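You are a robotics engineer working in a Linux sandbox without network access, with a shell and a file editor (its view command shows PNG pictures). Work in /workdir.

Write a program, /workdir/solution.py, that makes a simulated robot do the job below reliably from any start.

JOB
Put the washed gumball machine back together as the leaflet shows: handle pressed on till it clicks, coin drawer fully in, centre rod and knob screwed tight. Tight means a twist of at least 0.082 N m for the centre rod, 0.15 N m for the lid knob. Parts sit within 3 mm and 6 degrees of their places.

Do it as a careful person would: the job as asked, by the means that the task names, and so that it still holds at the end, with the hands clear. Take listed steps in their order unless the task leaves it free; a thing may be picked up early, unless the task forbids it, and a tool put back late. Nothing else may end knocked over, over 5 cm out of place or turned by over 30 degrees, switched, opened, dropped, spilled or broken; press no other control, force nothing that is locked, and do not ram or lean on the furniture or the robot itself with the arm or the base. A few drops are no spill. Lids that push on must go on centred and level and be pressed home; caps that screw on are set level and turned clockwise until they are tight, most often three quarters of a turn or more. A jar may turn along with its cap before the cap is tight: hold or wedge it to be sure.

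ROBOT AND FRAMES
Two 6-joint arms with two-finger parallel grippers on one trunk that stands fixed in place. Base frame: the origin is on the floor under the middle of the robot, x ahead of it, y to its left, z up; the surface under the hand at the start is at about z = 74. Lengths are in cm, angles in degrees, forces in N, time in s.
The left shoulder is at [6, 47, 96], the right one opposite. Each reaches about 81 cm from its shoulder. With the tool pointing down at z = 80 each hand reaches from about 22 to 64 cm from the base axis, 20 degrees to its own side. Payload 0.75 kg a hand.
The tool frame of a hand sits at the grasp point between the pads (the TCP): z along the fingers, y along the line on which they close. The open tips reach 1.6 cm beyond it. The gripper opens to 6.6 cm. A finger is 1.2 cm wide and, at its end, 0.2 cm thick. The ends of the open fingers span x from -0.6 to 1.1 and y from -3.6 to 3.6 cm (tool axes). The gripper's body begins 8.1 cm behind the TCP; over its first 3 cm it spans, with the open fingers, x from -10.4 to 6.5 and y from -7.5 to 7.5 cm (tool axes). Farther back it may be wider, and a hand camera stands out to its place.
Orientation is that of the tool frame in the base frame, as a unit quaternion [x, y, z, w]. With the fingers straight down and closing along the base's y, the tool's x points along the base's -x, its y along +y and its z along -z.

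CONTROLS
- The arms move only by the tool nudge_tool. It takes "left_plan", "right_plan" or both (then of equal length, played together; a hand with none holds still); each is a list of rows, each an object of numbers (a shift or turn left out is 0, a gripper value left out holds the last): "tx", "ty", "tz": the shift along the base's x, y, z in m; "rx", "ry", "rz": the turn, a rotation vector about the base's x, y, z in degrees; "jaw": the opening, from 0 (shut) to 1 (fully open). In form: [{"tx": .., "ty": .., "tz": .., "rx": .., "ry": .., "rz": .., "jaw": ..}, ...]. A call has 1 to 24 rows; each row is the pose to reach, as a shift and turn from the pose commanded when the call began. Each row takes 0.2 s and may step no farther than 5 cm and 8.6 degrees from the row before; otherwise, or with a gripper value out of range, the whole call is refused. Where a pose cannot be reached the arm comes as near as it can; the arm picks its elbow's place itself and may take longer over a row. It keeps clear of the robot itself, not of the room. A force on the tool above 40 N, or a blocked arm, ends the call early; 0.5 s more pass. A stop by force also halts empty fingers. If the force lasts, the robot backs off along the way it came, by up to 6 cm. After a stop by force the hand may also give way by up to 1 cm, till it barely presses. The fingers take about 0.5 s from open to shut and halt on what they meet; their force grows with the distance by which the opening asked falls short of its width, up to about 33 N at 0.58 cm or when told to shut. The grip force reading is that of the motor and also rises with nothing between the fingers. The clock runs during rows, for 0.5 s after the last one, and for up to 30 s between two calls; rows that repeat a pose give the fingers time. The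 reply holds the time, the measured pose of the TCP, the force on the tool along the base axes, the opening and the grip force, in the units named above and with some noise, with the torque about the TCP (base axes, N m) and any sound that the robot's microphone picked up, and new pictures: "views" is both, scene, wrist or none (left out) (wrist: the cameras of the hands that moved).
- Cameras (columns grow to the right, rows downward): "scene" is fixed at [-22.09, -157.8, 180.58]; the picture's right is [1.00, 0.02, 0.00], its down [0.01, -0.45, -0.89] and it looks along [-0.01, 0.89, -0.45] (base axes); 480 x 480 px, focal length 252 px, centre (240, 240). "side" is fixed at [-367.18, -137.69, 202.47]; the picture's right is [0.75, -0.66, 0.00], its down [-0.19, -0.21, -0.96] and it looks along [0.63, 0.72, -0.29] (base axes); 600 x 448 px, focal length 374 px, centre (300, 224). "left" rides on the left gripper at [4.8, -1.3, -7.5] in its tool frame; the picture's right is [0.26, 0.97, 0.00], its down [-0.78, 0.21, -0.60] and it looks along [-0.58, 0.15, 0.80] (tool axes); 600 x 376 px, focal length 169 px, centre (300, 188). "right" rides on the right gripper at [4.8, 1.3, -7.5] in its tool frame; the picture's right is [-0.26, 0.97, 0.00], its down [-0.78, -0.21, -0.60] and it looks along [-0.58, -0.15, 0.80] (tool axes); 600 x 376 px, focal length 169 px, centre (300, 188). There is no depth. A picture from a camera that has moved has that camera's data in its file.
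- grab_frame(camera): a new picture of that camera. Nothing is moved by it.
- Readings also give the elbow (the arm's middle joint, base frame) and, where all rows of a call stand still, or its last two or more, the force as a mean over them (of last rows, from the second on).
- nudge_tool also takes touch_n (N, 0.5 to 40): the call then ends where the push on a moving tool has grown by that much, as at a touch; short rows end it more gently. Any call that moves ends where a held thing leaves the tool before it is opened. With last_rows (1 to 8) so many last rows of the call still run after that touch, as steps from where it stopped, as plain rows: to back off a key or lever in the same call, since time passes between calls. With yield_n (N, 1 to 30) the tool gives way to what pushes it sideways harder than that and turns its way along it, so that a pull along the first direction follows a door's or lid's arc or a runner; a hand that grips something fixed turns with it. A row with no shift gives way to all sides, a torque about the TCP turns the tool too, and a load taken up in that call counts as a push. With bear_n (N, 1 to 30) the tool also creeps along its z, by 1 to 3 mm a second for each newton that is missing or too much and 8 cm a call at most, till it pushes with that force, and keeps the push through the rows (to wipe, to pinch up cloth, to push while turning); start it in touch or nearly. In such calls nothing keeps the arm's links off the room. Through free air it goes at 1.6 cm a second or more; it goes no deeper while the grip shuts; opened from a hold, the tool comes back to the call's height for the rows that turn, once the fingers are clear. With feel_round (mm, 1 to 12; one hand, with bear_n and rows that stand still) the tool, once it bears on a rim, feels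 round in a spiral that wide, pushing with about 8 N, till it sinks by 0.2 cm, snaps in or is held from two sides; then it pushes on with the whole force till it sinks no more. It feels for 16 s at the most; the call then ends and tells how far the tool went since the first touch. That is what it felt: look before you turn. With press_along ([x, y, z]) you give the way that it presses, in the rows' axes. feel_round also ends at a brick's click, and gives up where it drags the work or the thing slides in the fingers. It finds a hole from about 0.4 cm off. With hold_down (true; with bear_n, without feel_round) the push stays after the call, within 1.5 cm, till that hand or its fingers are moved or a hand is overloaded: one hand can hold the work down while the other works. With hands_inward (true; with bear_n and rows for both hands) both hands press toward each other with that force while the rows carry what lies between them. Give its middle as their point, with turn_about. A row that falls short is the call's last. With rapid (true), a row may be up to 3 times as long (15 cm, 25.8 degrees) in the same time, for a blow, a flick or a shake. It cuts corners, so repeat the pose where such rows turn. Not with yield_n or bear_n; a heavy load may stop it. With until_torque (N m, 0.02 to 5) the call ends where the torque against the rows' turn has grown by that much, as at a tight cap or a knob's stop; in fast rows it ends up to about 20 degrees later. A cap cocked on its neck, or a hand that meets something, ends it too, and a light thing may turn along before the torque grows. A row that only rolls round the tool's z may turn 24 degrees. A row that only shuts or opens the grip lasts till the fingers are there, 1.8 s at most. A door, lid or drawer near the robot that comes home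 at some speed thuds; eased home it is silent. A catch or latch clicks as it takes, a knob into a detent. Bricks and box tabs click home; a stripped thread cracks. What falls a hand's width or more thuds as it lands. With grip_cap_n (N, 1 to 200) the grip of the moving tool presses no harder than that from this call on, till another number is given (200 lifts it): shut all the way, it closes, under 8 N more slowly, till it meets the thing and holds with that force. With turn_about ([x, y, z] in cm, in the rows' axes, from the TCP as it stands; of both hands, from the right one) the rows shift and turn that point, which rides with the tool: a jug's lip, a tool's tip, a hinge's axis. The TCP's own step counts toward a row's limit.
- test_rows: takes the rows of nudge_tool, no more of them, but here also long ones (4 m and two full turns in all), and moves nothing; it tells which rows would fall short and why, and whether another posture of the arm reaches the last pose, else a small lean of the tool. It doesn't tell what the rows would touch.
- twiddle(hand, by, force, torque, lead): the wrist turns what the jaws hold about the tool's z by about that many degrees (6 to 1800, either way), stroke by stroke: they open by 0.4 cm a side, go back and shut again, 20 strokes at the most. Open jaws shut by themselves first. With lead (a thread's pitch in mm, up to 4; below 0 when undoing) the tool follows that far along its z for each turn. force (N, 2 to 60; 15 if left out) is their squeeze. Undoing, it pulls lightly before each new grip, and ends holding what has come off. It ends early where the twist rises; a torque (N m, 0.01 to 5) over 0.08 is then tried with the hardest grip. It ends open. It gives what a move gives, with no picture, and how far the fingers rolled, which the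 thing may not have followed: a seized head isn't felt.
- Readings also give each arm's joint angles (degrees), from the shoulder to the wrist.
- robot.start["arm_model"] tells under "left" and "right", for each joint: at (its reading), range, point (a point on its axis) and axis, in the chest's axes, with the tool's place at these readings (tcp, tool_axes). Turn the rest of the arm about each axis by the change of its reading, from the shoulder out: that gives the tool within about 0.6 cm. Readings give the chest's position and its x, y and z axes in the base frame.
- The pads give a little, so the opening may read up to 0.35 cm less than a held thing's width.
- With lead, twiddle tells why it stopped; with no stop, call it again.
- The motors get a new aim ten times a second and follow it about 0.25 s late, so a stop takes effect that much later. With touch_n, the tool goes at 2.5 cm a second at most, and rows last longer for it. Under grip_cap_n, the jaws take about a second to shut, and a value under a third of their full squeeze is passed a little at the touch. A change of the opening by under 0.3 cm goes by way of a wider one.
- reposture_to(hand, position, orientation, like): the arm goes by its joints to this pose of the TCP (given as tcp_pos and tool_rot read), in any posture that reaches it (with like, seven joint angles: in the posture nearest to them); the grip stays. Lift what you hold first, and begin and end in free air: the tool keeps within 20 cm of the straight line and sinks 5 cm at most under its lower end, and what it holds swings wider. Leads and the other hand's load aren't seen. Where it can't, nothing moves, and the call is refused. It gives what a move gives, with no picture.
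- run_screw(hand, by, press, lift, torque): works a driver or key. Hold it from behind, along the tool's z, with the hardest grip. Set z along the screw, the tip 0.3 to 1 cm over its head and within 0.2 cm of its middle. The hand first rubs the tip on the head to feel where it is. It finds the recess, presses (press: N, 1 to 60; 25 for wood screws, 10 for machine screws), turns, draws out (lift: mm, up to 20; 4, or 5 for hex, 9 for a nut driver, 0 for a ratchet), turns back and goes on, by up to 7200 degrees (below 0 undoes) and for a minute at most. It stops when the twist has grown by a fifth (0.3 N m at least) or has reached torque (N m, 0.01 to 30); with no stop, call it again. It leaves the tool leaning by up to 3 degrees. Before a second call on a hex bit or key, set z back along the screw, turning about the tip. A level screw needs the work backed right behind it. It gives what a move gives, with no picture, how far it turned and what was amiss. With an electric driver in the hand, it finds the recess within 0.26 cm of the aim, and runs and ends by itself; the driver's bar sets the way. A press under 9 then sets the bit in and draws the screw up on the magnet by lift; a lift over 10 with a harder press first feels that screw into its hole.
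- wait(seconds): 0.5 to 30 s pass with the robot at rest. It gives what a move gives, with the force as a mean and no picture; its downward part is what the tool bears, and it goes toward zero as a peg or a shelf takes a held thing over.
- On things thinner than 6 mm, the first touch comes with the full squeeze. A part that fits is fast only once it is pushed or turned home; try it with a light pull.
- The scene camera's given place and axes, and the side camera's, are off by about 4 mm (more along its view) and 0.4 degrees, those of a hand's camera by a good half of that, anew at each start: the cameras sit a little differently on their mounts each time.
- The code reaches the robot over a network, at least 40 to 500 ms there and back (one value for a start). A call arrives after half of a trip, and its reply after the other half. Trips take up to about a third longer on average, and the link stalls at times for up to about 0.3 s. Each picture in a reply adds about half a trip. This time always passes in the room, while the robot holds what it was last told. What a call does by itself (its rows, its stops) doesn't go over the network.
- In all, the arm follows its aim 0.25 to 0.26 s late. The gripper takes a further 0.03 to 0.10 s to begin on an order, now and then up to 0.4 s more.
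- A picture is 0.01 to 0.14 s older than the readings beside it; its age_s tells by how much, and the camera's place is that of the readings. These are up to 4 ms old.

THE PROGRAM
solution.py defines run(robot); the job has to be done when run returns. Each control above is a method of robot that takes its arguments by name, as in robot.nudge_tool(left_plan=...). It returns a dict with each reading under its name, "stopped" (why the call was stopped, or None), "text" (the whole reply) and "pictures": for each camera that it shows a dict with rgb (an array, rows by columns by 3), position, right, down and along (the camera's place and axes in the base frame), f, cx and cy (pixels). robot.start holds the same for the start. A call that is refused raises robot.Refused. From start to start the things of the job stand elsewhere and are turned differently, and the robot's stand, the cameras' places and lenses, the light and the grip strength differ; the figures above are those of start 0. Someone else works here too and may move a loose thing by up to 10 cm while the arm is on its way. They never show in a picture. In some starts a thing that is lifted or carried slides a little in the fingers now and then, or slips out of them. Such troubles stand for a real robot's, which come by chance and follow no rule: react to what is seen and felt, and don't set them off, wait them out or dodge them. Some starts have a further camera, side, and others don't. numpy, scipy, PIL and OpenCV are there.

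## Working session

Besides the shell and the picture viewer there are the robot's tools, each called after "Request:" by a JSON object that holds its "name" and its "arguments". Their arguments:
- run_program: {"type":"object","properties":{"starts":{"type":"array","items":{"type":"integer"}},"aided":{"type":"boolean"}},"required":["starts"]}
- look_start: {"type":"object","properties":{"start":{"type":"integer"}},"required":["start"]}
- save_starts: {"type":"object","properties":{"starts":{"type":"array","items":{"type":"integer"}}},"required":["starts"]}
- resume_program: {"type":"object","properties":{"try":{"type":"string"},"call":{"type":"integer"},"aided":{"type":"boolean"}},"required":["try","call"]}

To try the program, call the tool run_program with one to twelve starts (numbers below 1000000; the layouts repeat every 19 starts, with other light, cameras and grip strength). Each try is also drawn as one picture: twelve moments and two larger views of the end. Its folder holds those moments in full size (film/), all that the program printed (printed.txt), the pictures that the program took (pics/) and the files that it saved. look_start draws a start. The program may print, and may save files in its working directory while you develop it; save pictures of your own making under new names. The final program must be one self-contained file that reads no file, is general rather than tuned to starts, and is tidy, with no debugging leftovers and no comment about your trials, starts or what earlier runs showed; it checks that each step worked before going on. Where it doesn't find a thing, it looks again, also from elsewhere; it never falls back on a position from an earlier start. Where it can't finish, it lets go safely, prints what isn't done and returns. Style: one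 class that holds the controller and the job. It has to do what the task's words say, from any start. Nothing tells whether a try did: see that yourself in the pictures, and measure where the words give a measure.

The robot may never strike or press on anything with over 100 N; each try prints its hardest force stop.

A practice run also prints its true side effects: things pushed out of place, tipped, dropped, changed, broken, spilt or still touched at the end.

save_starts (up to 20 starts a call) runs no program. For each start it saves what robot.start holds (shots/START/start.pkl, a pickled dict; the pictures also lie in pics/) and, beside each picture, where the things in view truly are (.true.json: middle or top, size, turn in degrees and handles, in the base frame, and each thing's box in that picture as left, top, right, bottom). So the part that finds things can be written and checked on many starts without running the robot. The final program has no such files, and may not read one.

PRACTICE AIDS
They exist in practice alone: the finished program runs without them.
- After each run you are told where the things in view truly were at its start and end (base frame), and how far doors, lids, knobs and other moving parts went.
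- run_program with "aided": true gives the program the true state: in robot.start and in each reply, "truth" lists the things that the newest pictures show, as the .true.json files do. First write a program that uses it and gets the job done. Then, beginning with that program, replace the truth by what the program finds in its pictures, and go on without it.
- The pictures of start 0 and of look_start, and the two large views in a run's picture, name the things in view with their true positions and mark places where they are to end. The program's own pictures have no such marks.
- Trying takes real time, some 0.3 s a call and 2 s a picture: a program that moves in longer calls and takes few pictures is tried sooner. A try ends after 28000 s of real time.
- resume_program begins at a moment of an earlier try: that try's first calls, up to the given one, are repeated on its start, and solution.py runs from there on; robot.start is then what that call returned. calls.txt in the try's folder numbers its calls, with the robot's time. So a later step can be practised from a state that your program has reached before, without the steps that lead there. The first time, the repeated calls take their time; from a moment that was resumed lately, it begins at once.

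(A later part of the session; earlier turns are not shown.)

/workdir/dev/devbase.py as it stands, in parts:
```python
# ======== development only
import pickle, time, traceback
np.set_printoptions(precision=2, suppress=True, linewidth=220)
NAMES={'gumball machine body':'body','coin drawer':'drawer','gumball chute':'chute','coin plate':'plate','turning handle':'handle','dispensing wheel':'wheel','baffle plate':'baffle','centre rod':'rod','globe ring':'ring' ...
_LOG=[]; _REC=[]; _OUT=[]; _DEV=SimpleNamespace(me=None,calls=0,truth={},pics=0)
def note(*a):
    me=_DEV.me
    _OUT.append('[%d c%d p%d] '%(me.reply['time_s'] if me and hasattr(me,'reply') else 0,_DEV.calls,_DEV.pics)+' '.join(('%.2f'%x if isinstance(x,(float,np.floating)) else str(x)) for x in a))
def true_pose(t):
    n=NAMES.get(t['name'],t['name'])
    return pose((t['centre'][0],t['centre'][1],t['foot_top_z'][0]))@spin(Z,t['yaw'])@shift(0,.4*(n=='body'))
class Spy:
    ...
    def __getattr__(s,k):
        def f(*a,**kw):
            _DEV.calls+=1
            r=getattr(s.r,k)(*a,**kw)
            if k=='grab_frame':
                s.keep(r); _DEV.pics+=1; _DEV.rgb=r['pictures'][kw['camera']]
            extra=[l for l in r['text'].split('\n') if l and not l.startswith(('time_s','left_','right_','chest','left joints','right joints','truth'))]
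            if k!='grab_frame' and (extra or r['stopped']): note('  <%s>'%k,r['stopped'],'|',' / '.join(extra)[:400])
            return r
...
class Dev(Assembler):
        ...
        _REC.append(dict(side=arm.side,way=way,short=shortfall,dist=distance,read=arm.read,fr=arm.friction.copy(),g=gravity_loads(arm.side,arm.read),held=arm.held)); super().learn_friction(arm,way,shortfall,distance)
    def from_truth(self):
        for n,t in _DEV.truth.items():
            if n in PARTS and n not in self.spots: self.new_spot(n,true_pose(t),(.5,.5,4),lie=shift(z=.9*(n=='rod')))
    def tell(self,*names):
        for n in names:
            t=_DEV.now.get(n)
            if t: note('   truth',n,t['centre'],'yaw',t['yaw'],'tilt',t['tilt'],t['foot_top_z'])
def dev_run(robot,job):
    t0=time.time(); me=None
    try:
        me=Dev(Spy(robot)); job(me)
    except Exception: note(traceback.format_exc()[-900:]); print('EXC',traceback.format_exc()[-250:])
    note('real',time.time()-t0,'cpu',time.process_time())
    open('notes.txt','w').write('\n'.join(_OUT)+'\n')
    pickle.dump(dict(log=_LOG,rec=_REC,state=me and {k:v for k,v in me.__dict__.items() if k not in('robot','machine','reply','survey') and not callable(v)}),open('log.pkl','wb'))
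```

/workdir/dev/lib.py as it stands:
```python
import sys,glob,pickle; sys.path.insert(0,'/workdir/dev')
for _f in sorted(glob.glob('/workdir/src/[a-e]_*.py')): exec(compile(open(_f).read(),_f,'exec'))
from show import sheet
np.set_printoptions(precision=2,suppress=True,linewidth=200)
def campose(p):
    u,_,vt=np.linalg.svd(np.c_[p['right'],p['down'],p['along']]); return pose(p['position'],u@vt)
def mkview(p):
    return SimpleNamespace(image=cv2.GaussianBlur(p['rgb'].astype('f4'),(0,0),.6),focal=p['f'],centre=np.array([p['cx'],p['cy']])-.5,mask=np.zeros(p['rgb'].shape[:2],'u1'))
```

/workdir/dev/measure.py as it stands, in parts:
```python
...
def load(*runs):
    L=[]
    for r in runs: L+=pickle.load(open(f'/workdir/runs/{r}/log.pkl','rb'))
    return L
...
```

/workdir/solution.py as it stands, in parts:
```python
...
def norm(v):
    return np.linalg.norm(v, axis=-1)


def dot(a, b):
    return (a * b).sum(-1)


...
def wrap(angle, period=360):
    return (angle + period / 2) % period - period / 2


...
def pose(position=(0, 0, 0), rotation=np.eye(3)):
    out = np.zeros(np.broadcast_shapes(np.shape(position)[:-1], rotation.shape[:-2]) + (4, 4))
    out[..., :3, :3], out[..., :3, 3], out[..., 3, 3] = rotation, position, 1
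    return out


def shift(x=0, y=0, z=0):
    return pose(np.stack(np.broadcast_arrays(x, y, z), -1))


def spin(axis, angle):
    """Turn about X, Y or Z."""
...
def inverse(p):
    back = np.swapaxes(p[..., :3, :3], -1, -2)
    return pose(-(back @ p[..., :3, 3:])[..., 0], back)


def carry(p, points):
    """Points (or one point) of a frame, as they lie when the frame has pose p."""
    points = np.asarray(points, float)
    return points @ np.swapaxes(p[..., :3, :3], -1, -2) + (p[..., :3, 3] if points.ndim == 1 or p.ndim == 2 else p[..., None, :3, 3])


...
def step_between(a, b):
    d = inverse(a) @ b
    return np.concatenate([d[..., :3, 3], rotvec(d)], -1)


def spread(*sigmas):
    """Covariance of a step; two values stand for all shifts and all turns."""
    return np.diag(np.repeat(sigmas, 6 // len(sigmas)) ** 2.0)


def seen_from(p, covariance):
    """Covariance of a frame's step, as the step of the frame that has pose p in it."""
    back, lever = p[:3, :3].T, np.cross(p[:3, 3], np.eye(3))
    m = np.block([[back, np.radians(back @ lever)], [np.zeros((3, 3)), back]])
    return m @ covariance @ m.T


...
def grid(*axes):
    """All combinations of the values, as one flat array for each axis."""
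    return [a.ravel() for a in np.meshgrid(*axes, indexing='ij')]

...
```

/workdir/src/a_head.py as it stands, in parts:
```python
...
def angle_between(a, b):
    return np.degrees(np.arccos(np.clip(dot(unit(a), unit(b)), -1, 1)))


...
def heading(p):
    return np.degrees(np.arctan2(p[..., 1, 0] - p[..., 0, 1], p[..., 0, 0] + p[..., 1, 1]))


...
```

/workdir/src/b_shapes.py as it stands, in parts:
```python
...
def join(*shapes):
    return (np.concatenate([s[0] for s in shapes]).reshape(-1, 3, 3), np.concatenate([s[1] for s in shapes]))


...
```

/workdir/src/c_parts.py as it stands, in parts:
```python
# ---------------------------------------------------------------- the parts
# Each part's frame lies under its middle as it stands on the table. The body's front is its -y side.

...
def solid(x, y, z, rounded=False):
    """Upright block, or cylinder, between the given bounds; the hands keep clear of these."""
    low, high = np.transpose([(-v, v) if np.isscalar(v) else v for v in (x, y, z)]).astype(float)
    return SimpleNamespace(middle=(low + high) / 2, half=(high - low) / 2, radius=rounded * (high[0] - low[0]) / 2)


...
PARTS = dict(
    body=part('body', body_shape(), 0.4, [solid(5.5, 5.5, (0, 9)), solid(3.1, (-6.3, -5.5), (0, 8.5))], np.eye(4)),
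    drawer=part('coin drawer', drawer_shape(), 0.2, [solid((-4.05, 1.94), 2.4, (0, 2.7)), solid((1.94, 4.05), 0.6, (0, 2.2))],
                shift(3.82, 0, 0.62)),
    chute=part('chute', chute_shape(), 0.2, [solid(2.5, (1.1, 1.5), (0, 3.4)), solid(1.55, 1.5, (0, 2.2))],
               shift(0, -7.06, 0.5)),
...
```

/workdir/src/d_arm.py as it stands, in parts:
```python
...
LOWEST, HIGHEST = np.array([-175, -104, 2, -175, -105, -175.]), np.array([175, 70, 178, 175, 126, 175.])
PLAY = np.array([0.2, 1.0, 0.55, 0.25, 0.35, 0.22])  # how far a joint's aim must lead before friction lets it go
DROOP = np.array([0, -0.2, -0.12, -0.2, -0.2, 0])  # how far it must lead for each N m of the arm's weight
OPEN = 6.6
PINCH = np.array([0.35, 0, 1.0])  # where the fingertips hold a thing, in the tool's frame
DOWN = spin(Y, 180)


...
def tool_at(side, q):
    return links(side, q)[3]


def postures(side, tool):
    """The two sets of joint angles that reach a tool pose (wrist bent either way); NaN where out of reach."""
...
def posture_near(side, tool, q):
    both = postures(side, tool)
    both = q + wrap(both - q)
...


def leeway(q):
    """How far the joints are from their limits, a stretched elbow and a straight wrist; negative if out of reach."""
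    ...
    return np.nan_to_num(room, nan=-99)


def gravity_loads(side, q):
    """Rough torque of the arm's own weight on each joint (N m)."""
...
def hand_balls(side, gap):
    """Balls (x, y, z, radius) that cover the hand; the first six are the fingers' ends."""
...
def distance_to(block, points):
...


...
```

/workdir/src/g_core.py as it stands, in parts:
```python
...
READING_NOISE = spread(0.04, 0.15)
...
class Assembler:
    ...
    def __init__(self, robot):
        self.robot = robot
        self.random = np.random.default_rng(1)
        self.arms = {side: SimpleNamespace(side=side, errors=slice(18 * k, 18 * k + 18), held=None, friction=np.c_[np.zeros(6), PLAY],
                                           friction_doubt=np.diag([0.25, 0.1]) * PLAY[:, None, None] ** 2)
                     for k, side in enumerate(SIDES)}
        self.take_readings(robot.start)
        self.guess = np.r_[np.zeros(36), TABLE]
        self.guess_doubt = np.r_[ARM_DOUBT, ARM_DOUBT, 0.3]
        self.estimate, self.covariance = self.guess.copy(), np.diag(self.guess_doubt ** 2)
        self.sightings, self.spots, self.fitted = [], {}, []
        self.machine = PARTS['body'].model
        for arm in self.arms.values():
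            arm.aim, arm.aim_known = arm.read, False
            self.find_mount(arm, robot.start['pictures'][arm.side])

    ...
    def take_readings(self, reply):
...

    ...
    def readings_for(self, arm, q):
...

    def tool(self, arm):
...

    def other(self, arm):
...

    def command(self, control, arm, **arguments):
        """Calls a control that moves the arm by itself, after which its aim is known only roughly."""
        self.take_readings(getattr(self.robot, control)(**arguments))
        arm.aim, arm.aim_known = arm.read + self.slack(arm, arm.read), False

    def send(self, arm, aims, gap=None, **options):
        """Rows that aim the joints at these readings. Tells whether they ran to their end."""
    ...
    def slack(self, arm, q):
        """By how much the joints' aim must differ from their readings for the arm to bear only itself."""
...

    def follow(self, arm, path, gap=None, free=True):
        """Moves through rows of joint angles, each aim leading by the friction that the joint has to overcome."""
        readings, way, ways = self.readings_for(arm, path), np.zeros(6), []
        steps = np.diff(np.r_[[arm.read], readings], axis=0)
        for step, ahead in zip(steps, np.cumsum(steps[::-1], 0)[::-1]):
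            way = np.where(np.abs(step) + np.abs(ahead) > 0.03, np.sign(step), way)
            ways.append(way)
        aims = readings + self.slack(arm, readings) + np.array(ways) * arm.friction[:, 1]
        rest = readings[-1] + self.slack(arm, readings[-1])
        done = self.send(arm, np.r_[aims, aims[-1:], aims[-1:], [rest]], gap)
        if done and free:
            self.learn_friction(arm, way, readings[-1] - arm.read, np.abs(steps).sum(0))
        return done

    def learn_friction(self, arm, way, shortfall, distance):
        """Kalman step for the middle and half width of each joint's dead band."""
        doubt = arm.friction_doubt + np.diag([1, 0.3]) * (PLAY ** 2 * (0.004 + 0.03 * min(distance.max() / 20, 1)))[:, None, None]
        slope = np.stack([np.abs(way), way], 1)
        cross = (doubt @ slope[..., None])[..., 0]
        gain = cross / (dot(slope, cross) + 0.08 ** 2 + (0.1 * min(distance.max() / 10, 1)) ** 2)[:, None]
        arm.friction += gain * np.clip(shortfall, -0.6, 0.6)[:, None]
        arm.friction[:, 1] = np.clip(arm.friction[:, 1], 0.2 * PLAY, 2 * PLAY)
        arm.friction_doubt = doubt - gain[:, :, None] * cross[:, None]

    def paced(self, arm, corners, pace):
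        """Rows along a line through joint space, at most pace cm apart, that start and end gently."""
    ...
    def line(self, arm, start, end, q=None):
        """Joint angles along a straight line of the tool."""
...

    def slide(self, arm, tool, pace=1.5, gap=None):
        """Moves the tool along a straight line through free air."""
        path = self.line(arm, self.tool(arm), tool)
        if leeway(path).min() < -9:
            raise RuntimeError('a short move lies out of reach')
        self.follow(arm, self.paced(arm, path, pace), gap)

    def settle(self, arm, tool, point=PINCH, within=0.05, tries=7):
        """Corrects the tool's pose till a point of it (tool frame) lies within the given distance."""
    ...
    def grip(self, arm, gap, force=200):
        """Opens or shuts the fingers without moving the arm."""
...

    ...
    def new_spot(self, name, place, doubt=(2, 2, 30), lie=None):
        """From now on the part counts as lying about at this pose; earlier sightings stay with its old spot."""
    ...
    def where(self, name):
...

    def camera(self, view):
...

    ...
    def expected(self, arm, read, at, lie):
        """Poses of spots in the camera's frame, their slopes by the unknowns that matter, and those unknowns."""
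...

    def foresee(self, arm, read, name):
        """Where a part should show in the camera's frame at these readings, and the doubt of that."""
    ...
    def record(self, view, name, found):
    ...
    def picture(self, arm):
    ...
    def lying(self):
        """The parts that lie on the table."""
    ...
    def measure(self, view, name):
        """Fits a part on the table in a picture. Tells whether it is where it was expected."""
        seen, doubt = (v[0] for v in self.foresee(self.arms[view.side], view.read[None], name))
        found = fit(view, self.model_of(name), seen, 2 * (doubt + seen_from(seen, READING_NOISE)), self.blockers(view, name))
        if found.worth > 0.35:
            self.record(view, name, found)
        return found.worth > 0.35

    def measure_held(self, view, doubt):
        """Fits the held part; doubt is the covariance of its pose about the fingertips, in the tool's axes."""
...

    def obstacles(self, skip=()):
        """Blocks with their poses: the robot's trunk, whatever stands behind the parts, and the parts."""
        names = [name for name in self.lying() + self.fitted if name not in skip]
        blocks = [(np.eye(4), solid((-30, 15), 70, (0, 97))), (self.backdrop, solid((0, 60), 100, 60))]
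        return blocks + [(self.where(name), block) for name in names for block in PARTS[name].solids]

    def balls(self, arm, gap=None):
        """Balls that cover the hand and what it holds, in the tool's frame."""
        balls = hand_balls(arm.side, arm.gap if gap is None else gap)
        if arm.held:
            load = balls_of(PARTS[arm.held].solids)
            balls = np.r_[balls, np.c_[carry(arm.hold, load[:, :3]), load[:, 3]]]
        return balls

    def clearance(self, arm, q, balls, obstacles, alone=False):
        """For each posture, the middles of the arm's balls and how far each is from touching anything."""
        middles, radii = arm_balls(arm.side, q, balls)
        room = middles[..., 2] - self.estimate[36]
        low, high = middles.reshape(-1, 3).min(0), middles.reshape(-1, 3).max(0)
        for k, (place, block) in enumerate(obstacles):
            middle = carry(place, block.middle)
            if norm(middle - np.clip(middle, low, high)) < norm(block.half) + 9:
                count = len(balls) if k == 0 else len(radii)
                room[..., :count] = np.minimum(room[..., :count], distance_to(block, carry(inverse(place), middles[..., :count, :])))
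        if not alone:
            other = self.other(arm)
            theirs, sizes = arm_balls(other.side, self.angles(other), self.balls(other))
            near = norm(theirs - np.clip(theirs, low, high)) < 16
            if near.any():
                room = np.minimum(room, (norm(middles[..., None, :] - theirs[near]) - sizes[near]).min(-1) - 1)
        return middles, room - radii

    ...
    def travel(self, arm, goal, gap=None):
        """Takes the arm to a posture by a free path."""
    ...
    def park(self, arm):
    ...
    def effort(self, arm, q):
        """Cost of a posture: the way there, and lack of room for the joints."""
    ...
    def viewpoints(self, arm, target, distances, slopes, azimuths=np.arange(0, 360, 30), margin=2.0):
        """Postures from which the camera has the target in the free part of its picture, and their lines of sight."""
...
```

```bash
cd /workdir && python - <<'E'
p='src/d_arm.py'; s=open(p).read()
s=s.replace("PLAY = np.array([0.2, 1.0, 0.55, 0.25, 0.35, 0.22])","PLAY = np.array([0.17, 0.55, 0.42, 0.17, 0.22, 0.17])")
s=s.replace("DROOP = np.array([0, -0.2, -0.12, -0.2, -0.2, 0])  # how far it must lead for each N m of the arm's weight",
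"DROOP = np.array([0, -0.17, -0.09, -0.7, -0.45, 0])  # how far it must lead for each N m of the arm's weight\nDRAG = np.array([0, 0.075, 0, 0, 0, 0])  # how that weight adds to the play")
open(p,'w').write(s)
p='src/g_core.py'; s=open(p).read()
s=s.replace('''        aims = readings + self.slack(arm, readings) + np.array(ways) * arm.friction[:, 1]
''','''        play = arm.friction[:, 1] + DRAG * np.abs(gravity_loads(arm.side, readings))
        aims = readings + self.slack(arm, readings) + np.array(ways) * play
''')
s=s.replace("dot(slope, cross) + 0.08 ** 2","dot(slope, cross) + 0.13 ** 2")
s=s.replace("(PLAY ** 2 * (0.004 + 0.03 * min(distance.max() / 20, 1)))","(PLAY ** 2 * (0.01 + 0.08 * min(distance.max() / 20, 1)))")
s=s.replace('''    def slide(self, arm, tool, pace=1.5, gap=None):
        """Moves the tool along a straight line through free air."""''','''    def slide(self, arm, tool, pace=1.5, gap=None, free=True):
        """Moves the tool along a straight line."""''')
s=s.replace("self.follow(arm, self.paced(arm, path, pace), gap)","self.follow(arm, self.paced(arm, path, pace), gap, free)")
s=s.replace('''        """Fits a part on the table in a picture. Tells whether it is where it was expected."""''','''        """Fits a part on the table in a picture. Gives its pose as this camera sees it, or None if it is not there."""''')
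s=s.replace('''        if found.worth > 0.35:
            self.record(view, name, found)
        return found.worth > 0.35
''','''        if found.worth < 0.35:
            return None
        self.record(view, name, found)
        return self.camera(view) @ found.seen
''')
a=s.index("    def obstacles(self"); b=s.index("    def balls(self")
s=s[:a]+'''    def obstacles(self, skip=(), close=None):
        """Poses and blocks of the robot's trunk, the table, what stands behind the parts, and the parts.
        With close, the fingers' ends may come near the table and the parts so named."""
        blocks = [(np.eye(4), solid((-30, 15), 70, (0, 97)), 'trunk'), (self.backdrop, solid((0, 60), 100, 60), None),
                  (shift(z=self.estimate[36]), solid(200, 200, (-50, 0)), close is not None and 'close')]
        return blocks + [(self.where(name), block, name in (close or ()) and 'close')
                         for name in self.lying() + self.fitted if name not in skip for block in PARTS[name].solids]

'''+s[b:]
s=s.replace('''        room = middles[..., 2] - self.estimate[36]
''','''        room = np.full(middles.shape[:-1], 30.0)
''')
s=s.replace('''        for k, (place, block) in enumerate(obstacles):
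''','''        for place, block, kind in obstacles:
''')
s=s.replace('''                count = len(balls) if k == 0 else len(radii)
                room[..., :count] = np.minimum(room[..., :count], distance_to(block, carry(inverse(place), middles[..., :count, :])))
''','''                own = slice(6 * (kind == 'close'), len(balls) if kind == 'trunk' else None)
                room[..., own] = np.minimum(room[..., own], distance_to(block, carry(inverse(place), middles[..., own, :])))
''')
open(p,'w').write(s)
p='src/c_parts.py'; s=open(p).read()
s+='''

def grasps(contact, azimuths, leans, about=(0,), best=0):
    """Tool poses in a part's frame, and their costs. The fingertips meet at contact and close along y turned by the
    azimuth; the hand leans away from its camera's side; about repeats all that round the part's axis."""
    about, azimuth, lean = grid(about, azimuths, leans)
    return (spin(Z, about) @ pose(contact) @ spin(Z, azimuth) @ DOWN @ spin(Y, lean) @ pose(-PINCH),
            ((lean - best) / 25) ** 2)


ROUND = np.arange(0, 360, 15)
'''
s=s.replace("# Each part's frame","PINCH = np.array([0.35, 0, 1.0])  # where the fingertips hold a thing, in the tool's frame\nDOWN = spin(Y, 180)\n# Each part's frame")
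open(p,'w').write(s)
p='src/d_arm.py'; s=open(p).read()
s=s.replace("PINCH = np.array([0.35, 0, 1.0])  # where the fingertips hold a thing, in the tool's frame\nDOWN = spin(Y, 180)\n","")
open(p,'w').write(s)
E
cat > src/f_holds.py <<'E'


# ---------------------------------------------------------------- how the parts are held and put in

def hold(choice, width, opening, force=200):
    return SimpleNamespace(tools=choice[0], costs=choice[1], width=width, opening=opening, force=force)


HOLDS = dict(
    body=hold(grasps((0, 0, 7.2), ROUND, np.arange(-40, 51, 10), best=5), 1.42, 3.2),
    drawer=hold(grasps((3.2, 0, 1.45), [0], [25, 30, 35, 40, 45], best=38), 1.12, 3),
    chute=hold(grasps((0, -0.5, 1.5), [-90], [20, 25, 30, 35, 40, 45], best=32), 3.1, 4.8),
    plate=hold(grasps((0, 1.66, 1.25), [90], [30, 35, 40, 45], best=42), 3, 4.6),
    handle=hold(grasps((0, 0, 1.75), [90], [25, 30, 35, 40, 45], about=[0, 180], best=36), 3.8, 5.4),
    wheel=hold(grasps((0, 0, 1.7), ROUND, np.arange(-30, 41, 10), best=5), 2.78, 4.4),
    baffle=hold(grasps((0, 0, 1.05), ROUND, np.arange(-30, 41, 10), best=5), 2.26, 4),
    rod=hold(grasps((0, 0, 10), np.arange(30, 390, 60), np.arange(-30, 51, 10)), 1.21, 3),
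    ring=hold(grasps((0, 5.25, 1.2), [0, 180], np.arange(-40, 41, 10), about=ROUND), 0.5, 2),
    globe=hold(grasps((0, 3.95, 9.3), [0, 180], np.arange(-40, 41, 10), about=ROUND), 0.3, 2.4),
    lid=hold(grasps((0, 0, 1.95), ROUND, np.arange(-40, 41, 10), best=5), 2.64, 4.4),
    knob=hold(grasps((0, 0, 0.9), ROUND, np.arange(-30, 41, 10)), 2.56, 4.2))

# From its seat, the way out for each part (body's frame) and how far it goes that way till it is free.
WAYS = dict(drawer=(X, 5.75), chute=(Z, 8), plate=(Z, 4.6), handle=(-Y, 0.9), wheel=(Z, 2.8), baffle=(Z, 0.8),
            rod=(Z, 2.1), ring=(Z, 13.3), globe=(Z, 12.4), lid=(Z, 3), knob=(Z, 0.6))
E
cat > src/h_handling.py <<'E'

    # ------------------------------------------------------------ choosing grasps

    def stances(self, arm, name, tools, way, close=()):
        """For each tool pose at a part, the best posture and its cost; the hand must also get away backwards and by way."""
        q = postures(arm.side, np.stack([tools, tools @ shift(z=-4), pose(way) @ tools]))
        room = np.where(np.nan_to_num(np.abs(q - q[:, :1]).max((1, 3)), nan=99) < 60, leeway(q).min(1), -99)
        cost = np.where(room > 2, 4 * np.exp(-np.maximum(room, 0) / 9) + 3 * (q[:, 0, :, 4] < 0) + 0.0001 * q[:, 0, :, 3] ** 2, np.inf)
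        best, each = cost.argmin(0), np.arange(len(tools))
        q, cost = q[best, :, each], cost[best, each]
        good = np.isfinite(cost)
        if good.any():
            balls = hand_balls(arm.side, HOLDS[name].opening)
            free = self.clearance(arm, q[good], balls, self.obstacles([name], close), alone=True)[1].min((1, 2))
            cost[good] += np.where(free > 0.2, 3 * np.exp(-np.maximum(free, 0) / 0.7), np.inf)
        return q, cost

    def transfer(self, name, targets, way, close=(), arms=None):
        """The cheapest way to take a part from where it lies to one of the target poses in one grasp, or None."""
        hold, plans = HOLDS[name], []
        for arm in arms or self.arms.values():
            q, cost = self.stances(arm, name, self.where(name) @ hold.tools, 4 * Z)
            good = np.flatnonzero(np.isfinite(cost))
            for target in targets if len(good) else ():
                there, total = self.stances(arm, name, target @ hold.tools[good], way, close)
                total += cost[good] + hold.costs[good]
                k = total.argmin()
                plans.append(SimpleNamespace(arm=arm, grasp=hold.tools[good[k]], before=q[good[k], 1], there=there[k, 2],
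                                             target=target, cost=total[k]))
        return min((plan for plan in plans if np.isfinite(plan.cost)), key=lambda plan: plan.cost, default=None)

    # ------------------------------------------------------------ picking up and putting down

    def sight(self, arm, name, doubt=None):
        """Takes a picture and gives the part's pose; doubt tells how far it may have been pushed since the last look."""
        if doubt:
            self.new_spot(name, self.where(name), doubt)
        view = self.picture(arm)
        if arm.held and not self.measure_held(view, spread(0.1, 0.03, 0.1, 0.7, 2, 0.7)):
            raise RuntimeError('the %s is not in the hand as it was' % PARTS[arm.held].title)
        place = self.measure(view, name)
        if place is None:
            raise RuntimeError('the %s is not where it was' % PARTS[name].title)
        return place

    def pick(self, name, plan):
        arm, hold = plan.arm, HOLDS[name]
        self.park(self.other(arm))
        self.travel(arm, plan.before, hold.opening)
        for back in (1.6, 0):
            place = self.sight(arm, name)
            self.slide(arm, place @ plan.grasp @ shift(z=-back))
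        self.settle(arm, place @ plan.grasp, within=0.08, tries=5)
        self.grip(arm, 0, hold.force)
        if not -0.45 < arm.gap - hold.width < 0.3:
            raise RuntimeError('the %s was missed' % PARTS[name].title)
        arm.held, arm.hold = name, inverse(self.tool(arm)) @ place
        self.slide(arm, shift(z=3) @ self.tool(arm), pace=1, free=False)
        if not self.measure_held(self.picture(arm), spread(0.15, 0.1, 0.15, 2, 4, 2)):
            raise RuntimeError('the %s is not in the hand' % PARTS[name].title)

    def let_go(self, arm, gap, back=4):
        self.grip(arm, gap)
        arm.held = None
        self.slide(arm, self.tool(arm) @ shift(z=-back), free=False)

    def put_down(self, arm, place, there):
        name = arm.held
        self.travel(arm, posture_near(arm.side, shift(z=3) @ place @ inverse(arm.hold), there))
        self.measure_held(self.picture(arm), spread(0.1, 0.03, 0.1, 0.7, 2, 0.7))
        self.slide(arm, shift(z=0.5) @ place @ inverse(arm.hold), pace=1)
        self.slide(arm, shift(z=-0.25) @ place @ inverse(arm.hold), pace=0.3, free=False)
        self.new_spot(name, self.tool(arm) @ arm.hold, (0.4, 0.4, 3))
        self.let_go(arm, HOLDS[name].opening)
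        self.sight(arm, name)
E
cat > dev/common.py <<'E'
def calibrate(me,arm,n=4):
    done=[]
    for k in range(n):
        q,eyes=me.viewpoints(arm,carry(me.where('body'),(0,0,5)),[19,24,32],[35,50,65,80],margin=4 if k<2 else 2.5)
        q=q[me.random.permutation(len(q))[:120]]
        seen,doubt=me.foresee(arm,me.readings_for(arm,q),'body')
        gain=np.log(np.linalg.det(np.eye(6)+np.linalg.inv(np.array([seen_from(s,READING_NOISE)+spread(.02,.1) for s in seen]))@doubt))
        cost=me.effort(arm,q)-(gain if k else 0)+.15*norm(seen[:,:3,3])+sum(5*(norm(q-d)<40) for d in done)
        done.append(q[cost.argmin()]); me.travel(arm,done[-1])
        v=me.picture(arm); me.from_truth(); me.measure(v,'body')
def begin(me):
    me.from_truth(); R,L=me.arms['right'],me.arms['left']
    me.backdrop=shift(max(me.where(n)[0,3] for n in me.spots)+9,0,74)@spin(Y,25)
    me.park(L); calibrate(me,R); me.park(R); calibrate(me,L); me.park(L)
    return R,L
def rel(me,arm,name,body):
    return step_between(body@PARTS[name].seat,me.tool(arm)@arm.hold)
def trel(name):
    b,t=_DEV.now.get('body'),_DEV.now.get(name)
    if b and t: note('      TRUE',name,'in body',carry(inverse(true_pose(b)),t['centre']),'yaw',wrap(t['yaw']-b['yaw']),'tilt',t['tilt'],'body',b['centre'],b['yaw'],b['tilt'])
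E
cat > dev/mk.sh <<'E'
#!/bin/bash
cd /workdir; cat src/[a-y]_*.py dev/devbase.py dev/common.py dev/$1.py > solution.py; python -c "import ast;ast.parse(open('solution.py').read())"
E
cat > dev/x4.py <<'E'
def insert(me,name,plan,stops):
    arm=plan.arm; way,depth=WAYS[name]; seat=plan.seat
    goal=lambda body,d: body@pose(way*d)@seat@inverse(arm.hold)
    me.travel(arm,posture_near(arm.side,goal(me.where('body'),depth+2),plan.there))
    body=me.sight(arm,'body'); me.slide(arm,goal(body,depth+.35),pace=1)
    for k in range(2):
        body=me.sight(arm,'body'); me.settle(arm,goal(body,depth+.35),point=carry(arm.hold,(-4,0,1) if name=='drawer' else (0,0,0)))
    for d in stops:
        me.slide(arm,goal(body,d),pace=.4,free=False); f=me.reply[arm.side+'_contact_force']; 
        body=me.sight(arm,'body',(.2,.2,1.5)); note('  at',d,'rel',rel(me,arm,name,body),'F',f,'gap',arm.gap); trel(name)
def job(me):
    R,L=begin(me)
    plan=me.transfer('body',[shift(38,-6,74)@spin(Z,a) for a in (-50,)],4*Z); note(plan.arm.side,plan.cost,plan.before)
    me.pick('body',plan); note('gap',plan.arm.gap,'hold',step_between(inverse(plan.grasp),plan.arm.hold),me.reply[plan.arm.side+'_contact_force'],plan.arm.aim-plan.arm.read); me.tell('body')
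    me.put_down(plan.arm,shift(z=me.estimate[36]-74)@plan.target,plan.there); me.tell('body')
    name='drawer'; b=me.where('body')
    plan=me.transfer(name,[b@PARTS[name].seat],b[:3,:3]@WAYS[name][0]*(WAYS[name][1]+2),['body']); plan.seat=PARTS[name].seat; note(plan.arm.side,plan.cost,plan.before)
    me.pick(name,plan); note('gap',plan.arm.gap,'hold',step_between(inverse(plan.grasp),plan.arm.hold)); me.tell(name)
    insert(me,name,plan,[5.2,4,2.5,1,.3,0,-.3,-.6])
    me.let_go(plan.arm,3); me.picture(plan.arm); trel(name)
def run(robot): dev_run(robot,job)
E
dev/mk.sh x4 && export OMP_NUM_THREADS=1 && python dev/fake.py 0 && tail -12 /tmp/notes.txt
```

```text
EXC me.reply[plan.arm.side+'_contact_force'],plan.arm.aim-plan.arm.read); me.tell('body')
    ~~~~~~~^^^^^^^^^^^^^
  File "solution.py", line 1156, in pick
    raise RuntimeError('the %s was missed' % PARTS[name].title)
RuntimeError: the body was missed

[56 c34 p10] Traceback (most recent call last):
  File "solution.py", line 1231, in dev_run
    me=Dev(Spy(robot)); job(me)
                        ~~~^^^^
  File "solution.py", line 1269, in job
    me.pick('body',plan); note('gap',plan.arm.gap,'hold',step_between(inverse(plan.grasp),plan.arm.hold),me.reply[plan.arm.side+'_contact_force'],plan.arm.aim-plan.arm.read); me.tell('body')
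    ~~~~~~~^^^^^^^^^^^^^
  File "solution.py", line 1156, in pick
    raise RuntimeError('the %s was missed' % PARTS[name].title)
RuntimeError: the body was missed

[56 c34 p10] real 7.42 cpu 8.04
```

Request:
{"name": "run_program", "arguments": {"starts": [0], "aided": true}}

```text
start 0: the program ran to its end; ended at 130 s after 45 calls; force stops 1, the hardest at 40 N; side effects: none; picture: runs/011_start0/film.png
truly, at the start (base frame, cm): gumball machine body middle [43.9, -4.8, 78.5], turned -8.0 degrees; coin drawer middle [36.2, -29.2, 75.3], turned -167.0 degrees; gumball chute middle [62.3, 0.1, 75.7], turned 102.0 degrees; coin plate middle [45.8, -16.7, 74.8], turned -74.0 degrees; dispensing wheel middle [36.5, 14.1, 75.0], turned -152.0 degrees; baffle plate middle [61.0, -30.3, 74.7], turned 98.0 degrees; globe ring middle [58.9, 29.9, 74.8], turned 136.0 degrees; gumball globe middle [55.9, 14.1, 79.0], turned 1.0 degrees; globe lid middle [37.7, 40.3, 75.1], turned 162.0 degrees; turning handle middle [62.7, -18.0, 75.2], turned 129.0 degrees; centre rod middle [47.3, -26.9, 81.9], turned -68.0 degrees; rod rest middle [47.3, -26.9, 75.5], turned -68.0 degrees
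truly, at the end (base frame, cm): gumball machine body middle [38.3, -7.1, 78.5], turned -50.0 degrees; coin drawer middle [36.2, -29.2, 75.3], turned -167.0 degrees; gumball chute middle [62.3, 0.1, 75.7], turned 102.0 degrees; coin plate middle [45.8, -16.7, 74.8], turned -74.0 degrees; dispensing wheel middle [36.5, 14.1, 75.0], turned -152.0 degrees; baffle plate middle [61.0, -30.3, 74.7], turned 98.0 degrees; globe ring middle [58.9, 29.9, 74.8], turned 136.0 degrees; gumball globe middle [55.9, 14.1, 79.0], turned 1.0 degrees; globe lid middle [37.7, 40.3, 75.1], turned 162.0 degrees; centre rod middle [47.3, -26.9, 81.9], turned -68.0 degrees; rod rest middle [47.3, -26.9, 75.5], turned -68.0 degrees; folded teal t-shirt middle [42.1, 64.0, 77.1], turned -89.0 degrees
EXC te(plan.arm.side,plan.cost,plan.before)
                                                                                                   ^^^^^^^^^
AttributeError: 'NoneType' object has no attribute 'seat' and no __dict__ for setting new attributes
```

```bash
cd /workdir && cat > dev/n.sh <<'E'
#!/bin/bash
# notes of a run; second argument: pattern to drop
d=$(ls -d /workdir/runs/$1* | head -1); grep -v -E "${2:-fit }" $d/notes.txt | sed -E 's/ +/ /g; s/\[ /[/g; s/ \]/]/g' | cut -c1-${3:-210}
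E
chmod +x dev/n.sh; dev/n.sh 011 'fit other' 190 | sed 's/ sd .*//; s/worth [^ ]* //' | tail -62
```

```text
[12 c5 p1] fit body pic 0 score 0.76 share 0.68 off [0.74 -0.41 -0.08 -2.57 -2.72 3.2]
[22 c8 p2] fit body pic 1 score 0.68 share 0.81 off [-0.35 0.15 0.06 -0.25 0.14 -0.21]
[38 c12 p3] fit body pic 2 score 0.76 share 0.48 off [-0.17 0.31 -0.19 0.79 -0.15 0.13]
[46 c14 p4] fit body pic 3 score 0.72 share 0.69 off [-0.03 0.1 0.06 -0.05 0.23 0.]
[59 c18 p5] fit body pic 4 score 0.75 share 0.47 off [0.09 -0.47 -0.32 0.32 -0.54 1.64]
[67 c20 p6] fit body pic 5 score 0.74 share 0.55 off [-0.01 0.17 -0.03 0.1 0.48 -0.04]
[77 c23 p7] fit body pic 6 score 0.72 share 0.48 off [0.25 0.22 0.08 0.66 -0.32 0.67]
[88 c26 p8] fit body pic 7 score 0.71 share 0.48 off [0.04 0.15 -0.09 0.53 -0.3 0.25]
[94 c27 p8] right 0.48 [50.84 41.66 65.1 -5.25 64.51 -149.67]
[103 c30 p9] fit body pic 8 score 0.74 share 0.42 off [0.03 0.03 0.05 0.04 -0.1 0.03]
[106 c32 p10] fit body pic 9 score 0.67 share 0.40 off [0.01 0.02 0.04 -0.1 0.08 0.01]
[116 c38 p11] fit body pic 10 score 0.60 share 0.30 off [0.5 -0.03 0. 0.86 -1.94 -5.98]
[116 c38 p11] gap 1.54 hold [0.45 0.13 -0.05 1.18 -1.89 -5.89] [-1.1, -1.3, -17.4] [0.03 -3.73 -1.58 -0.39 -0.02 0.05]
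[116 c38 p11] truth body [43.2, -5.5, 78.7] yaw -14.00 tilt 2 [74.0, 83.4]
[116 c39 p11] <nudge_tool> stopped in row 10 (right hand): the force on the tool passed its limit at 40 N (the readings are from after the stop); the commanded pose is now the measured one |
[120 c40 p12] fit body pic 11 score 0.66 share 0.29 off [0.2 0.32 -0.08 2.36 -1.4 -0.96]
[120 c41 p12] <nudge_tool> None | stops so far: 1, the hardest at 40 N
[123 c42 p12] <nudge_tool> None | stops so far: 1, the hardest at 40 N
[125 c43 p12] <nudge_tool> None | stops so far: 1, the hardest at 40 N
[127 c44 p12] <nudge_tool> None | stops so far: 1, the hardest at 40 N
[129 c45 p13] fit body pic 12 score 0.73 share 0.41 off [-0.38 0.05 0.04 0.01 0.1 1.08]
[129 c45 p13] truth body [38.3, -7.1, 78.5] yaw -50.00 tilt 0 [74.0, 83.0]
[129 c45 p13] Traceback (most recent call last):
 File "solution.py", line 1231, in dev_run
 me=Dev(Spy(robot)); job(me)
 ~~~^^^^
 File "solution.py", line 1272, in job
 plan=me.transfer(name,[b@PARTS[name].seat],b[:3,:3]@WAYS[name][0]*(WAYS[name][1]+2),['body']); plan.seat=PARTS[name].seat; note(plan.arm.side,plan.cost,plan.before)
 ^^^^^^^^^
AttributeError: 'NoneType' object has no attribute 'seat' and no __dict__ for setting new attributes

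[129 c45 p13] real 97.92 cpu 21.84
```

```bash
cd /workdir && python dev/pics.py '011*' 9 10 11 12 cols=2 && sed -n 36,42p runs/011_start0/calls.txt | cut -c1-250
```

```text
36 114.0 s nudge_tool
37 116.5 s nudge_tool
38 116.7 s grab_frame
39 120.1 s nudge_tool
40 120.3 s grab_frame
41 123.3 s nudge_tool
42 125.8 s nudge_tool
```

View /tmp/a.png

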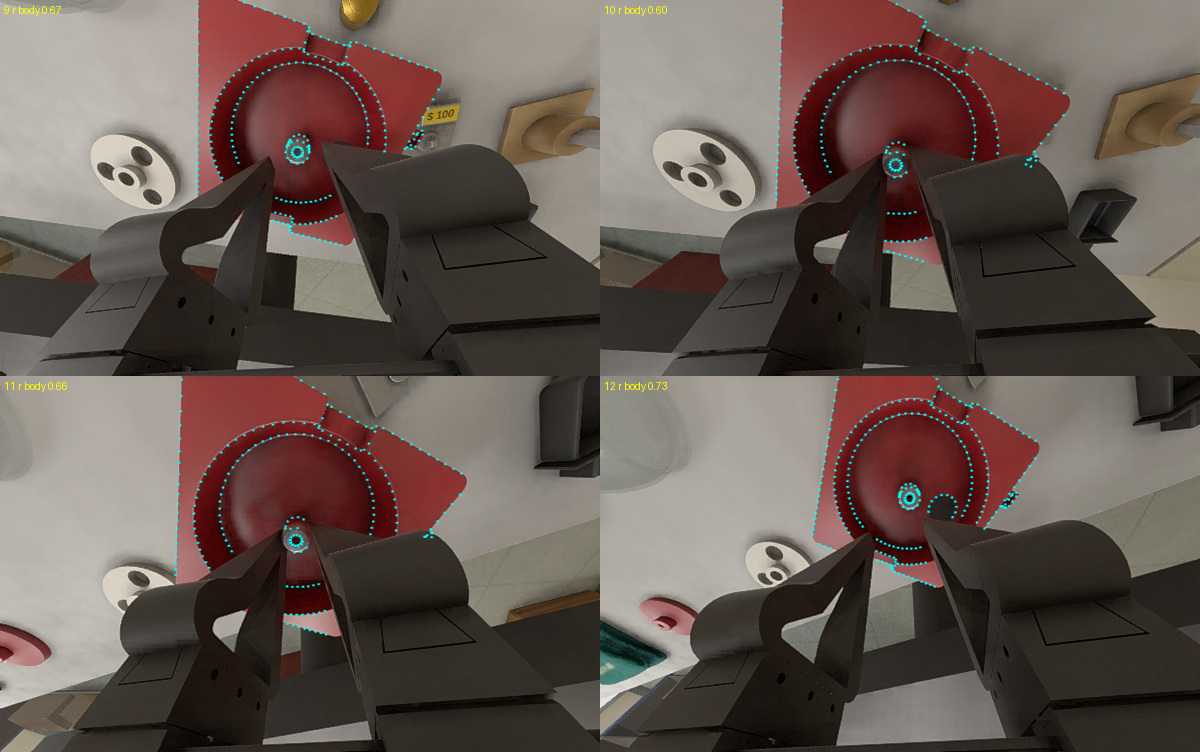

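```bash
cd /workdir && python - <<'E'
p='dev/devbase.py'; s=open(p).read()
s=s.replace('''def dev_run(robot,job):
    t0=time.time(); me=None
    try:
        me=Dev(Spy(robot)); job(me)''','''def checkpoint(label,**extra):
    me=_DEV.me; note('CHECKPOINT',label,'call',_DEV.calls)
    pickle.dump((_DEV.calls,_DEV.truth,{k:v for k,v in me.__dict__.items() if k not in('robot','reply') and not callable(v)},extra),open('cp_%s.pkl'%label,'wb'))
def restore(robot,path):
    import glob
    me=Dev.__new__(Dev); _DEV.me=me; _DEV.calls,_DEV.truth,state,_DEV.extra=pickle.load(open(glob.glob('/workdir/runs/'+path+'.pkl')[0],'rb')); me.__dict__.update(state); me.robot=Spy(robot)
    if 'right_tcp_pos' in robot.start: me.take_readings(robot.start)
    else: me.take_readings(me.robot.wait(seconds=.5))
    return me
def dev_run(robot,job,resume=None):
    t0=time.time(); me=None
    try:
        me=restore(robot,resume) if resume else Dev(Spy(robot)); job(me)''')
s=s.replace("'left joints','right joints','truth'))]","'left joints','right joints','truth','stops so far'))]")
s=s.replace("note(traceback.format_exc()[-900:]); print('EXC',traceback.format_exc()[-250:])","note('EXC',' < '.join('%s:%d'%(f.name,f.lineno) for f in traceback.extract_tb(sys.exc_info()[2])[::-1]),repr(sys.exc_info()[1])); print('EXC',repr(sys.exc_info()[1]))")
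s=s.replace("import pickle, time, traceback","import pickle, sys, time, traceback")
open(p,'w').write(s)
E
cat > dev/x5.py <<'E'
def job(me):
    R,L=begin(me); checkpoint('cal')
    plan=me.transfer('body',[shift(38,-6,74)@spin(Z,a) for a in (-50,)],4*Z); arm=plan.arm; name='body'
    plan.grasp=plan.grasp@shift(.3,0,0)
    me.travel(arm,plan.before,3.2)
    for back in (1.6,0):
        place=me.sight(arm,name); me.slide(arm,place@plan.grasp@shift(z=-back))
    me.settle(arm,place@plan.grasp); me.grip(arm,0); arm.held,arm.hold=name,inverse(me.tool(arm))@place; T=me.tool(arm)
    me.measure_held(me.picture(arm),spread(.2,3)); note(arm.gap,step_between(inverse(plan.grasp),arm.hold)); checkpoint('grip')
    a0=arm.aim
    for dz in (1,2,3,4,5,6,7,8,7,6,5,4,3,2,1,0):
        me.send(arm,np.tile(posture_near(arm.side,shift(z=dz)@tool_at(arm.side,a0),a0),(3,1)))
        note(dz,(me.tool(arm)-T)[:3,3],me.reply[arm.side+'_contact_force'],arm.aim-arm.read-me.slack(arm,arm.read))
        if dz in(3,8): me.measure_held(me.picture(arm),spread(.2,3)); me.tell('body'); note(step_between(inverse(plan.grasp),arm.hold))
def run(robot): dev_run(robot,job)
E
dev/mk.sh x5
```

```text
(no output)
```

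Request:
{"name": "run_program", "arguments": {"starts": [0], "aided": true}}

```text
start 0: the program ran to its end; ended at 130 s after 56 calls; force stops 2, the hardest at 40 N; side effects: gum body is still touched; picture: runs/012_start0/film.png
truly, at the start (base frame, cm): gumball machine body middle [43.9, -4.8, 78.5], turned -8.0 degrees; coin drawer middle [36.2, -29.2, 75.3], turned -167.0 degrees; gumball chute middle [62.3, 0.1, 75.7], turned 102.0 degrees; coin plate middle [45.8, -16.7, 74.8], turned -74.0 degrees; dispensing wheel middle [36.5, 14.1, 75.0], turned -152.0 degrees; baffle plate middle [61.0, -30.3, 74.7], turned 98.0 degrees; globe ring middle [58.9, 29.9, 74.8], turned 136.0 degrees; gumball globe middle [55.9, 14.1, 79.0], turned 1.0 degrees; globe lid middle [37.7, 40.3, 75.1], turned 162.0 degrees; turning handle middle [62.7, -18.0, 75.2], turned 129.0 degrees; centre rod middle [47.3, -26.9, 81.9], turned -68.0 degrees; rod rest middle [47.3, -26.9, 75.5], turned -68.0 degrees
truly, at the end (base frame, cm): gumball machine body middle [43.8, -4.8, 78.5], turned -12.0 degrees; coin drawer middle [36.2, -29.2, 75.3], turned -167.0 degrees; gumball chute middle [62.3, 0.1, 75.7], turned 102.0 degrees; coin plate middle [45.8, -16.7, 74.8], turned -74.0 degrees; dispensing wheel middle [36.5, 14.1, 75.0], turned -152.0 degrees; baffle plate middle [61.0, -30.3, 74.7], turned 98.0 degrees; globe ring middle [58.9, 29.9, 74.8], turned 136.0 degrees; gumball globe middle [55.9, 14.1, 79.0], turned 1.0 degrees; globe lid middle [37.7, 40.3, 75.1], turned 162.0 degrees; centre rod middle [47.3, -26.9, 81.9], turned -68.0 degrees; lid knob middle [53.7, -7.2, 74.9], turned 40.0 degrees; rod rest middle [47.3, -26.9,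 75.5], turned -68.0 degrees; folded teal t-shirt middle [42.1, 64.0, 77.1], turned -89.0 degrees
```

```bash
cd /workdir && dev/n.sh 012 | cut -d' ' -f2,4-
```

```text
c27 CHECKPOINT cal call 27
c37 1.53 [0.16 -0.08 0.02 -0.24 -0.13 -0.25]
c37 CHECKPOINT grip call 37
c38 1 [-0.18 -0.18 0.03] [-7.8, -9.7, -12.8] [0.12 -0.73 -0.48 0.09 0.29 -0.11]
c39 2 [-0.49 -0.32 0.12] [-8.6, -9.6, -13.5] [0.08 -1.39 -0.92 -0.23 0.35 -0.24]
c40 3 [-0.66 -0.52 0.4] [-11.2, -14.2, -18.0] [0.05 -1.98 -1.16 -0.09 0.12 -0.21]
c41 truth body [43.2, -5.3, 78.8] yaw -13.00 tilt 2 [74.2, 83.5]
c41 [0.35 0.07 -0.04 0.94 -1.49 -5.71]
c42 4 [-0.66 -0.53 0.87] [-7.7, -10.4, -20.2] [0.02 -2.53 -1.12 0.03 0.12 -0.27]
c43 5 [-0.61 -0.46 1.44] [-5.7, -8.3, -21.1] [0.04 -3.04 -0.94 0.01 0.16 -0.29]
c44 6 [-0.68 -0.5 1.91] [-2.4, -3.9, -23.6] [0.03 -3.44 -1.17 -0.01 0.21 -0.23]
c45 7 [-0.72 -0.54 2.37] [1.3, 0.8, -25.4] [0.06 -3.84 -1.42 -0.08 0.28 -0.19]
c46 8 [-0.66 -0.45 3.11] [2.7, 3.5, -25.7] [0.04 -4.16 -1.29 -0.05 0.24 -0.19]
c47 truth body [43.1, -5.4, 81.5] yaw -13.00 tilt 4 [76.6, 86.5]
c47 [0.38 0.06 -0.12 0.9 -1.63 -5.91]
c48 7 [-0.44 -0.16 3.26] [22.6, 28.1, -16.1] [0.05 -3.68 -0. -0.18 -0.36 0.1]
c49 <nudge_tool> stopped in row 2 (right hand): the force on the tool passed its limit at 40 N (the readings are from after the stop); the commanded pose is now the measured one | stopped in row 2 (ri
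c49 6 [-0.73 -0.49 2.19] [-15.0, -19.0, -12.5] [0. 0. -0. -0. -0. 0.]
c50 <nudge_tool> stopped in row 3 (right hand): the force on the tool passed its limit at 40 N (the readings are from after the stop); the commanded pose is now the measured one | stopped in row 3 (ri
c50 5 [-0.57 -0.29 0.87] [-2.5, -4.1, -9.6] [0. 0. 0. -0. 0. 0.]
c51 4 [-0.47 -0.19 0.59] [19.8, 23.6, -18.0] [0.05 -3.9 1.02 -0.31 -0.94 0.18]
c52 3 [-0.41 -0.18 0.33] [23.3, 29.2, -11.9] [0.04 -2.96 0.62 -0.2 -0.62 0.19]
c53 truth body [43.5, -5.0, 78.6] yaw -13.00 tilt 1 [74.0, 83.3]
c53 [0.37 0.08 -0.19 1. -1.55 -5.82]
c54 2 [-0.38 -0.17 0.29] [16.0, 21.1, -5.7] [0.04 -1.92 0.49 -0.17 -0.85 0.39]
c55 1 [-0.27 -0.19 0.26] [13.1, 15.6, -0.7] [0.1 -0.73 0.06 -0.1 -0.69 0.35]
c56 0 [-0.1 -0.09 0.17] [9.4, 12.2, 7.4] [0.12 0.04 0.34 0.01 -1. 0.46]
c56 real 94.07 cpu 17.12
```

```bash
cd /workdir && python - <<'E'
p='dev/devbase.py'; s=open(p).read()
s=s.replace("    def from_truth(self):","""    def send(self,arm,*a,**k):
        ok=super().send(arm,*a,**k); _WR.append(dict(side=arm.side,aim=arm.aim,read=arm.read,known=arm.aim_known,F=self.reply[arm.side+'_contact_force'],M=self.reply[arm.side+'_moment'],held=arm.held,ok=ok,call=_DEV.calls)); return ok
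    def from_truth(self):""")
s=s.replace("_REC=[];","_REC=[]; _WR=[];").replace("rec=_REC,","rec=_REC,wr=_WR,")
s=s.replace("note('  <%s>'%k,r['stopped'],'|',' / '.join(extra)[:400])","note('  <%s>'%k,(' / '.join(extra) or r['stopped']).replace('(the readings are from after the stop)','')[:300])")
open(p,'w').write(s)
p='src/g_core.py'; s=open(p).read()
s=s.replace('''        arm.aim, arm.aim_known = arm.read + self.slack(arm, arm.read), False''','''        arm.aim, arm.aim_known = arm.read, False''')
open(p,'w').write(s)
E
cat > dev/x5.py <<'E'
def job(me):
    arm=me.arms['right']; P=me.tool(arm)@arm.hold; hold=arm.hold
    def go(P,lift):
        me.slide(arm,shift(z=lift)@P@inverse(hold),pace=1,free=False); F=me.reply['right_contact_force']
        me.measure_held(me.picture(arm),spread(.2,.1,.2,2,3,15)); d=(me.tool(arm)@arm.hold); note('lift',lift,'want',P[:2,3],heading(P),'lag',(P-d)[:3,3],wrap(heading(P)-heading(d)),'tilt',angle_between(d[:3,2],Z),F,'hold',step_between(hold,arm.hold)); me.tell('body')
    go(P,1)
    for lift in (0,1.5):
        for D,a in (((-5,-4),0),((-4,5),0),((0,0),-50),((0,0),50),((9,-1),0)):
            P=shift(*D)@P@spin(Z,a); go(P,lift)
def run(robot): dev_run(robot,job,'012*/cp_grip')
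E
dev/mk.sh x5; ls runs/012*
```

```text
calls.txt
cp_cal.pkl
cp_grip.pkl
film
film.png
log.pkl
notes.txt
pics
printed.txt
solution.py
```

Request:
{"name": "resume_program", "arguments": {"try": "012_start0", "call": 37, "aided": true}}

```text
start 0: the program ran to its end; ended at 165 s after 26 calls; force stops 0; side effects: gum body is still touched; picture: runs/013_start0/film.png
truly, at the start (base frame, cm): gumball machine body middle [43.9, -4.8, 78.5], turned -8.0 degrees; coin drawer middle [36.2, -29.2, 75.3], turned -167.0 degrees; gumball chute middle [62.3, 0.1, 75.7], turned 102.0 degrees; coin plate middle [45.8, -16.7, 74.8], turned -74.0 degrees; dispensing wheel middle [36.5, 14.1, 75.0], turned -152.0 degrees; baffle plate middle [61.0, -30.3, 74.7], turned 98.0 degrees; globe ring middle [58.9, 29.9, 74.8], turned 136.0 degrees; gumball globe middle [55.9, 14.1, 79.0], turned 1.0 degrees; globe lid middle [37.7, 40.3, 75.1], turned 162.0 degrees; turning handle middle [62.7, -18.0, 75.2], turned 129.0 degrees; centre rod middle [47.3, -26.9, 81.9], turned -68.0 degrees; rod rest middle [47.3, -26.9, 75.5], turned -68.0 degrees
truly, at the end (base frame, cm): gumball machine body middle [43.1, -4.9, 78.5], turned -18.0 degrees; coin drawer middle [36.2, -29.2, 75.3], turned -167.0 degrees; gumball chute middle [62.3, 0.1, 75.7], turned 102.0 degrees; coin plate middle [45.8, -16.9, 74.8], turned -70.0 degrees; dispensing wheel middle [36.5, 14.1, 75.0], turned -152.0 degrees; baffle plate middle [61.0, -30.3, 74.7], turned 98.0 degrees; globe ring middle [58.9, 29.9, 74.8], turned 136.0 degrees; gumball globe middle [55.9, 14.1, 79.0], turned 1.0 degrees; globe lid middle [37.7, 40.3, 75.1], turned 162.0 degrees; centre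 rod middle [47.3, -26.9, 81.9], turned -68.0 degrees; lid knob middle [53.7, -7.2, 74.9], turned 40.0 degrees; rod rest middle [47.3, -26.9, 75.5], turned -68.0 degrees; folded teal t-shirt middle [42.1, 64.0, 77.1], turned -89.0 degrees
```

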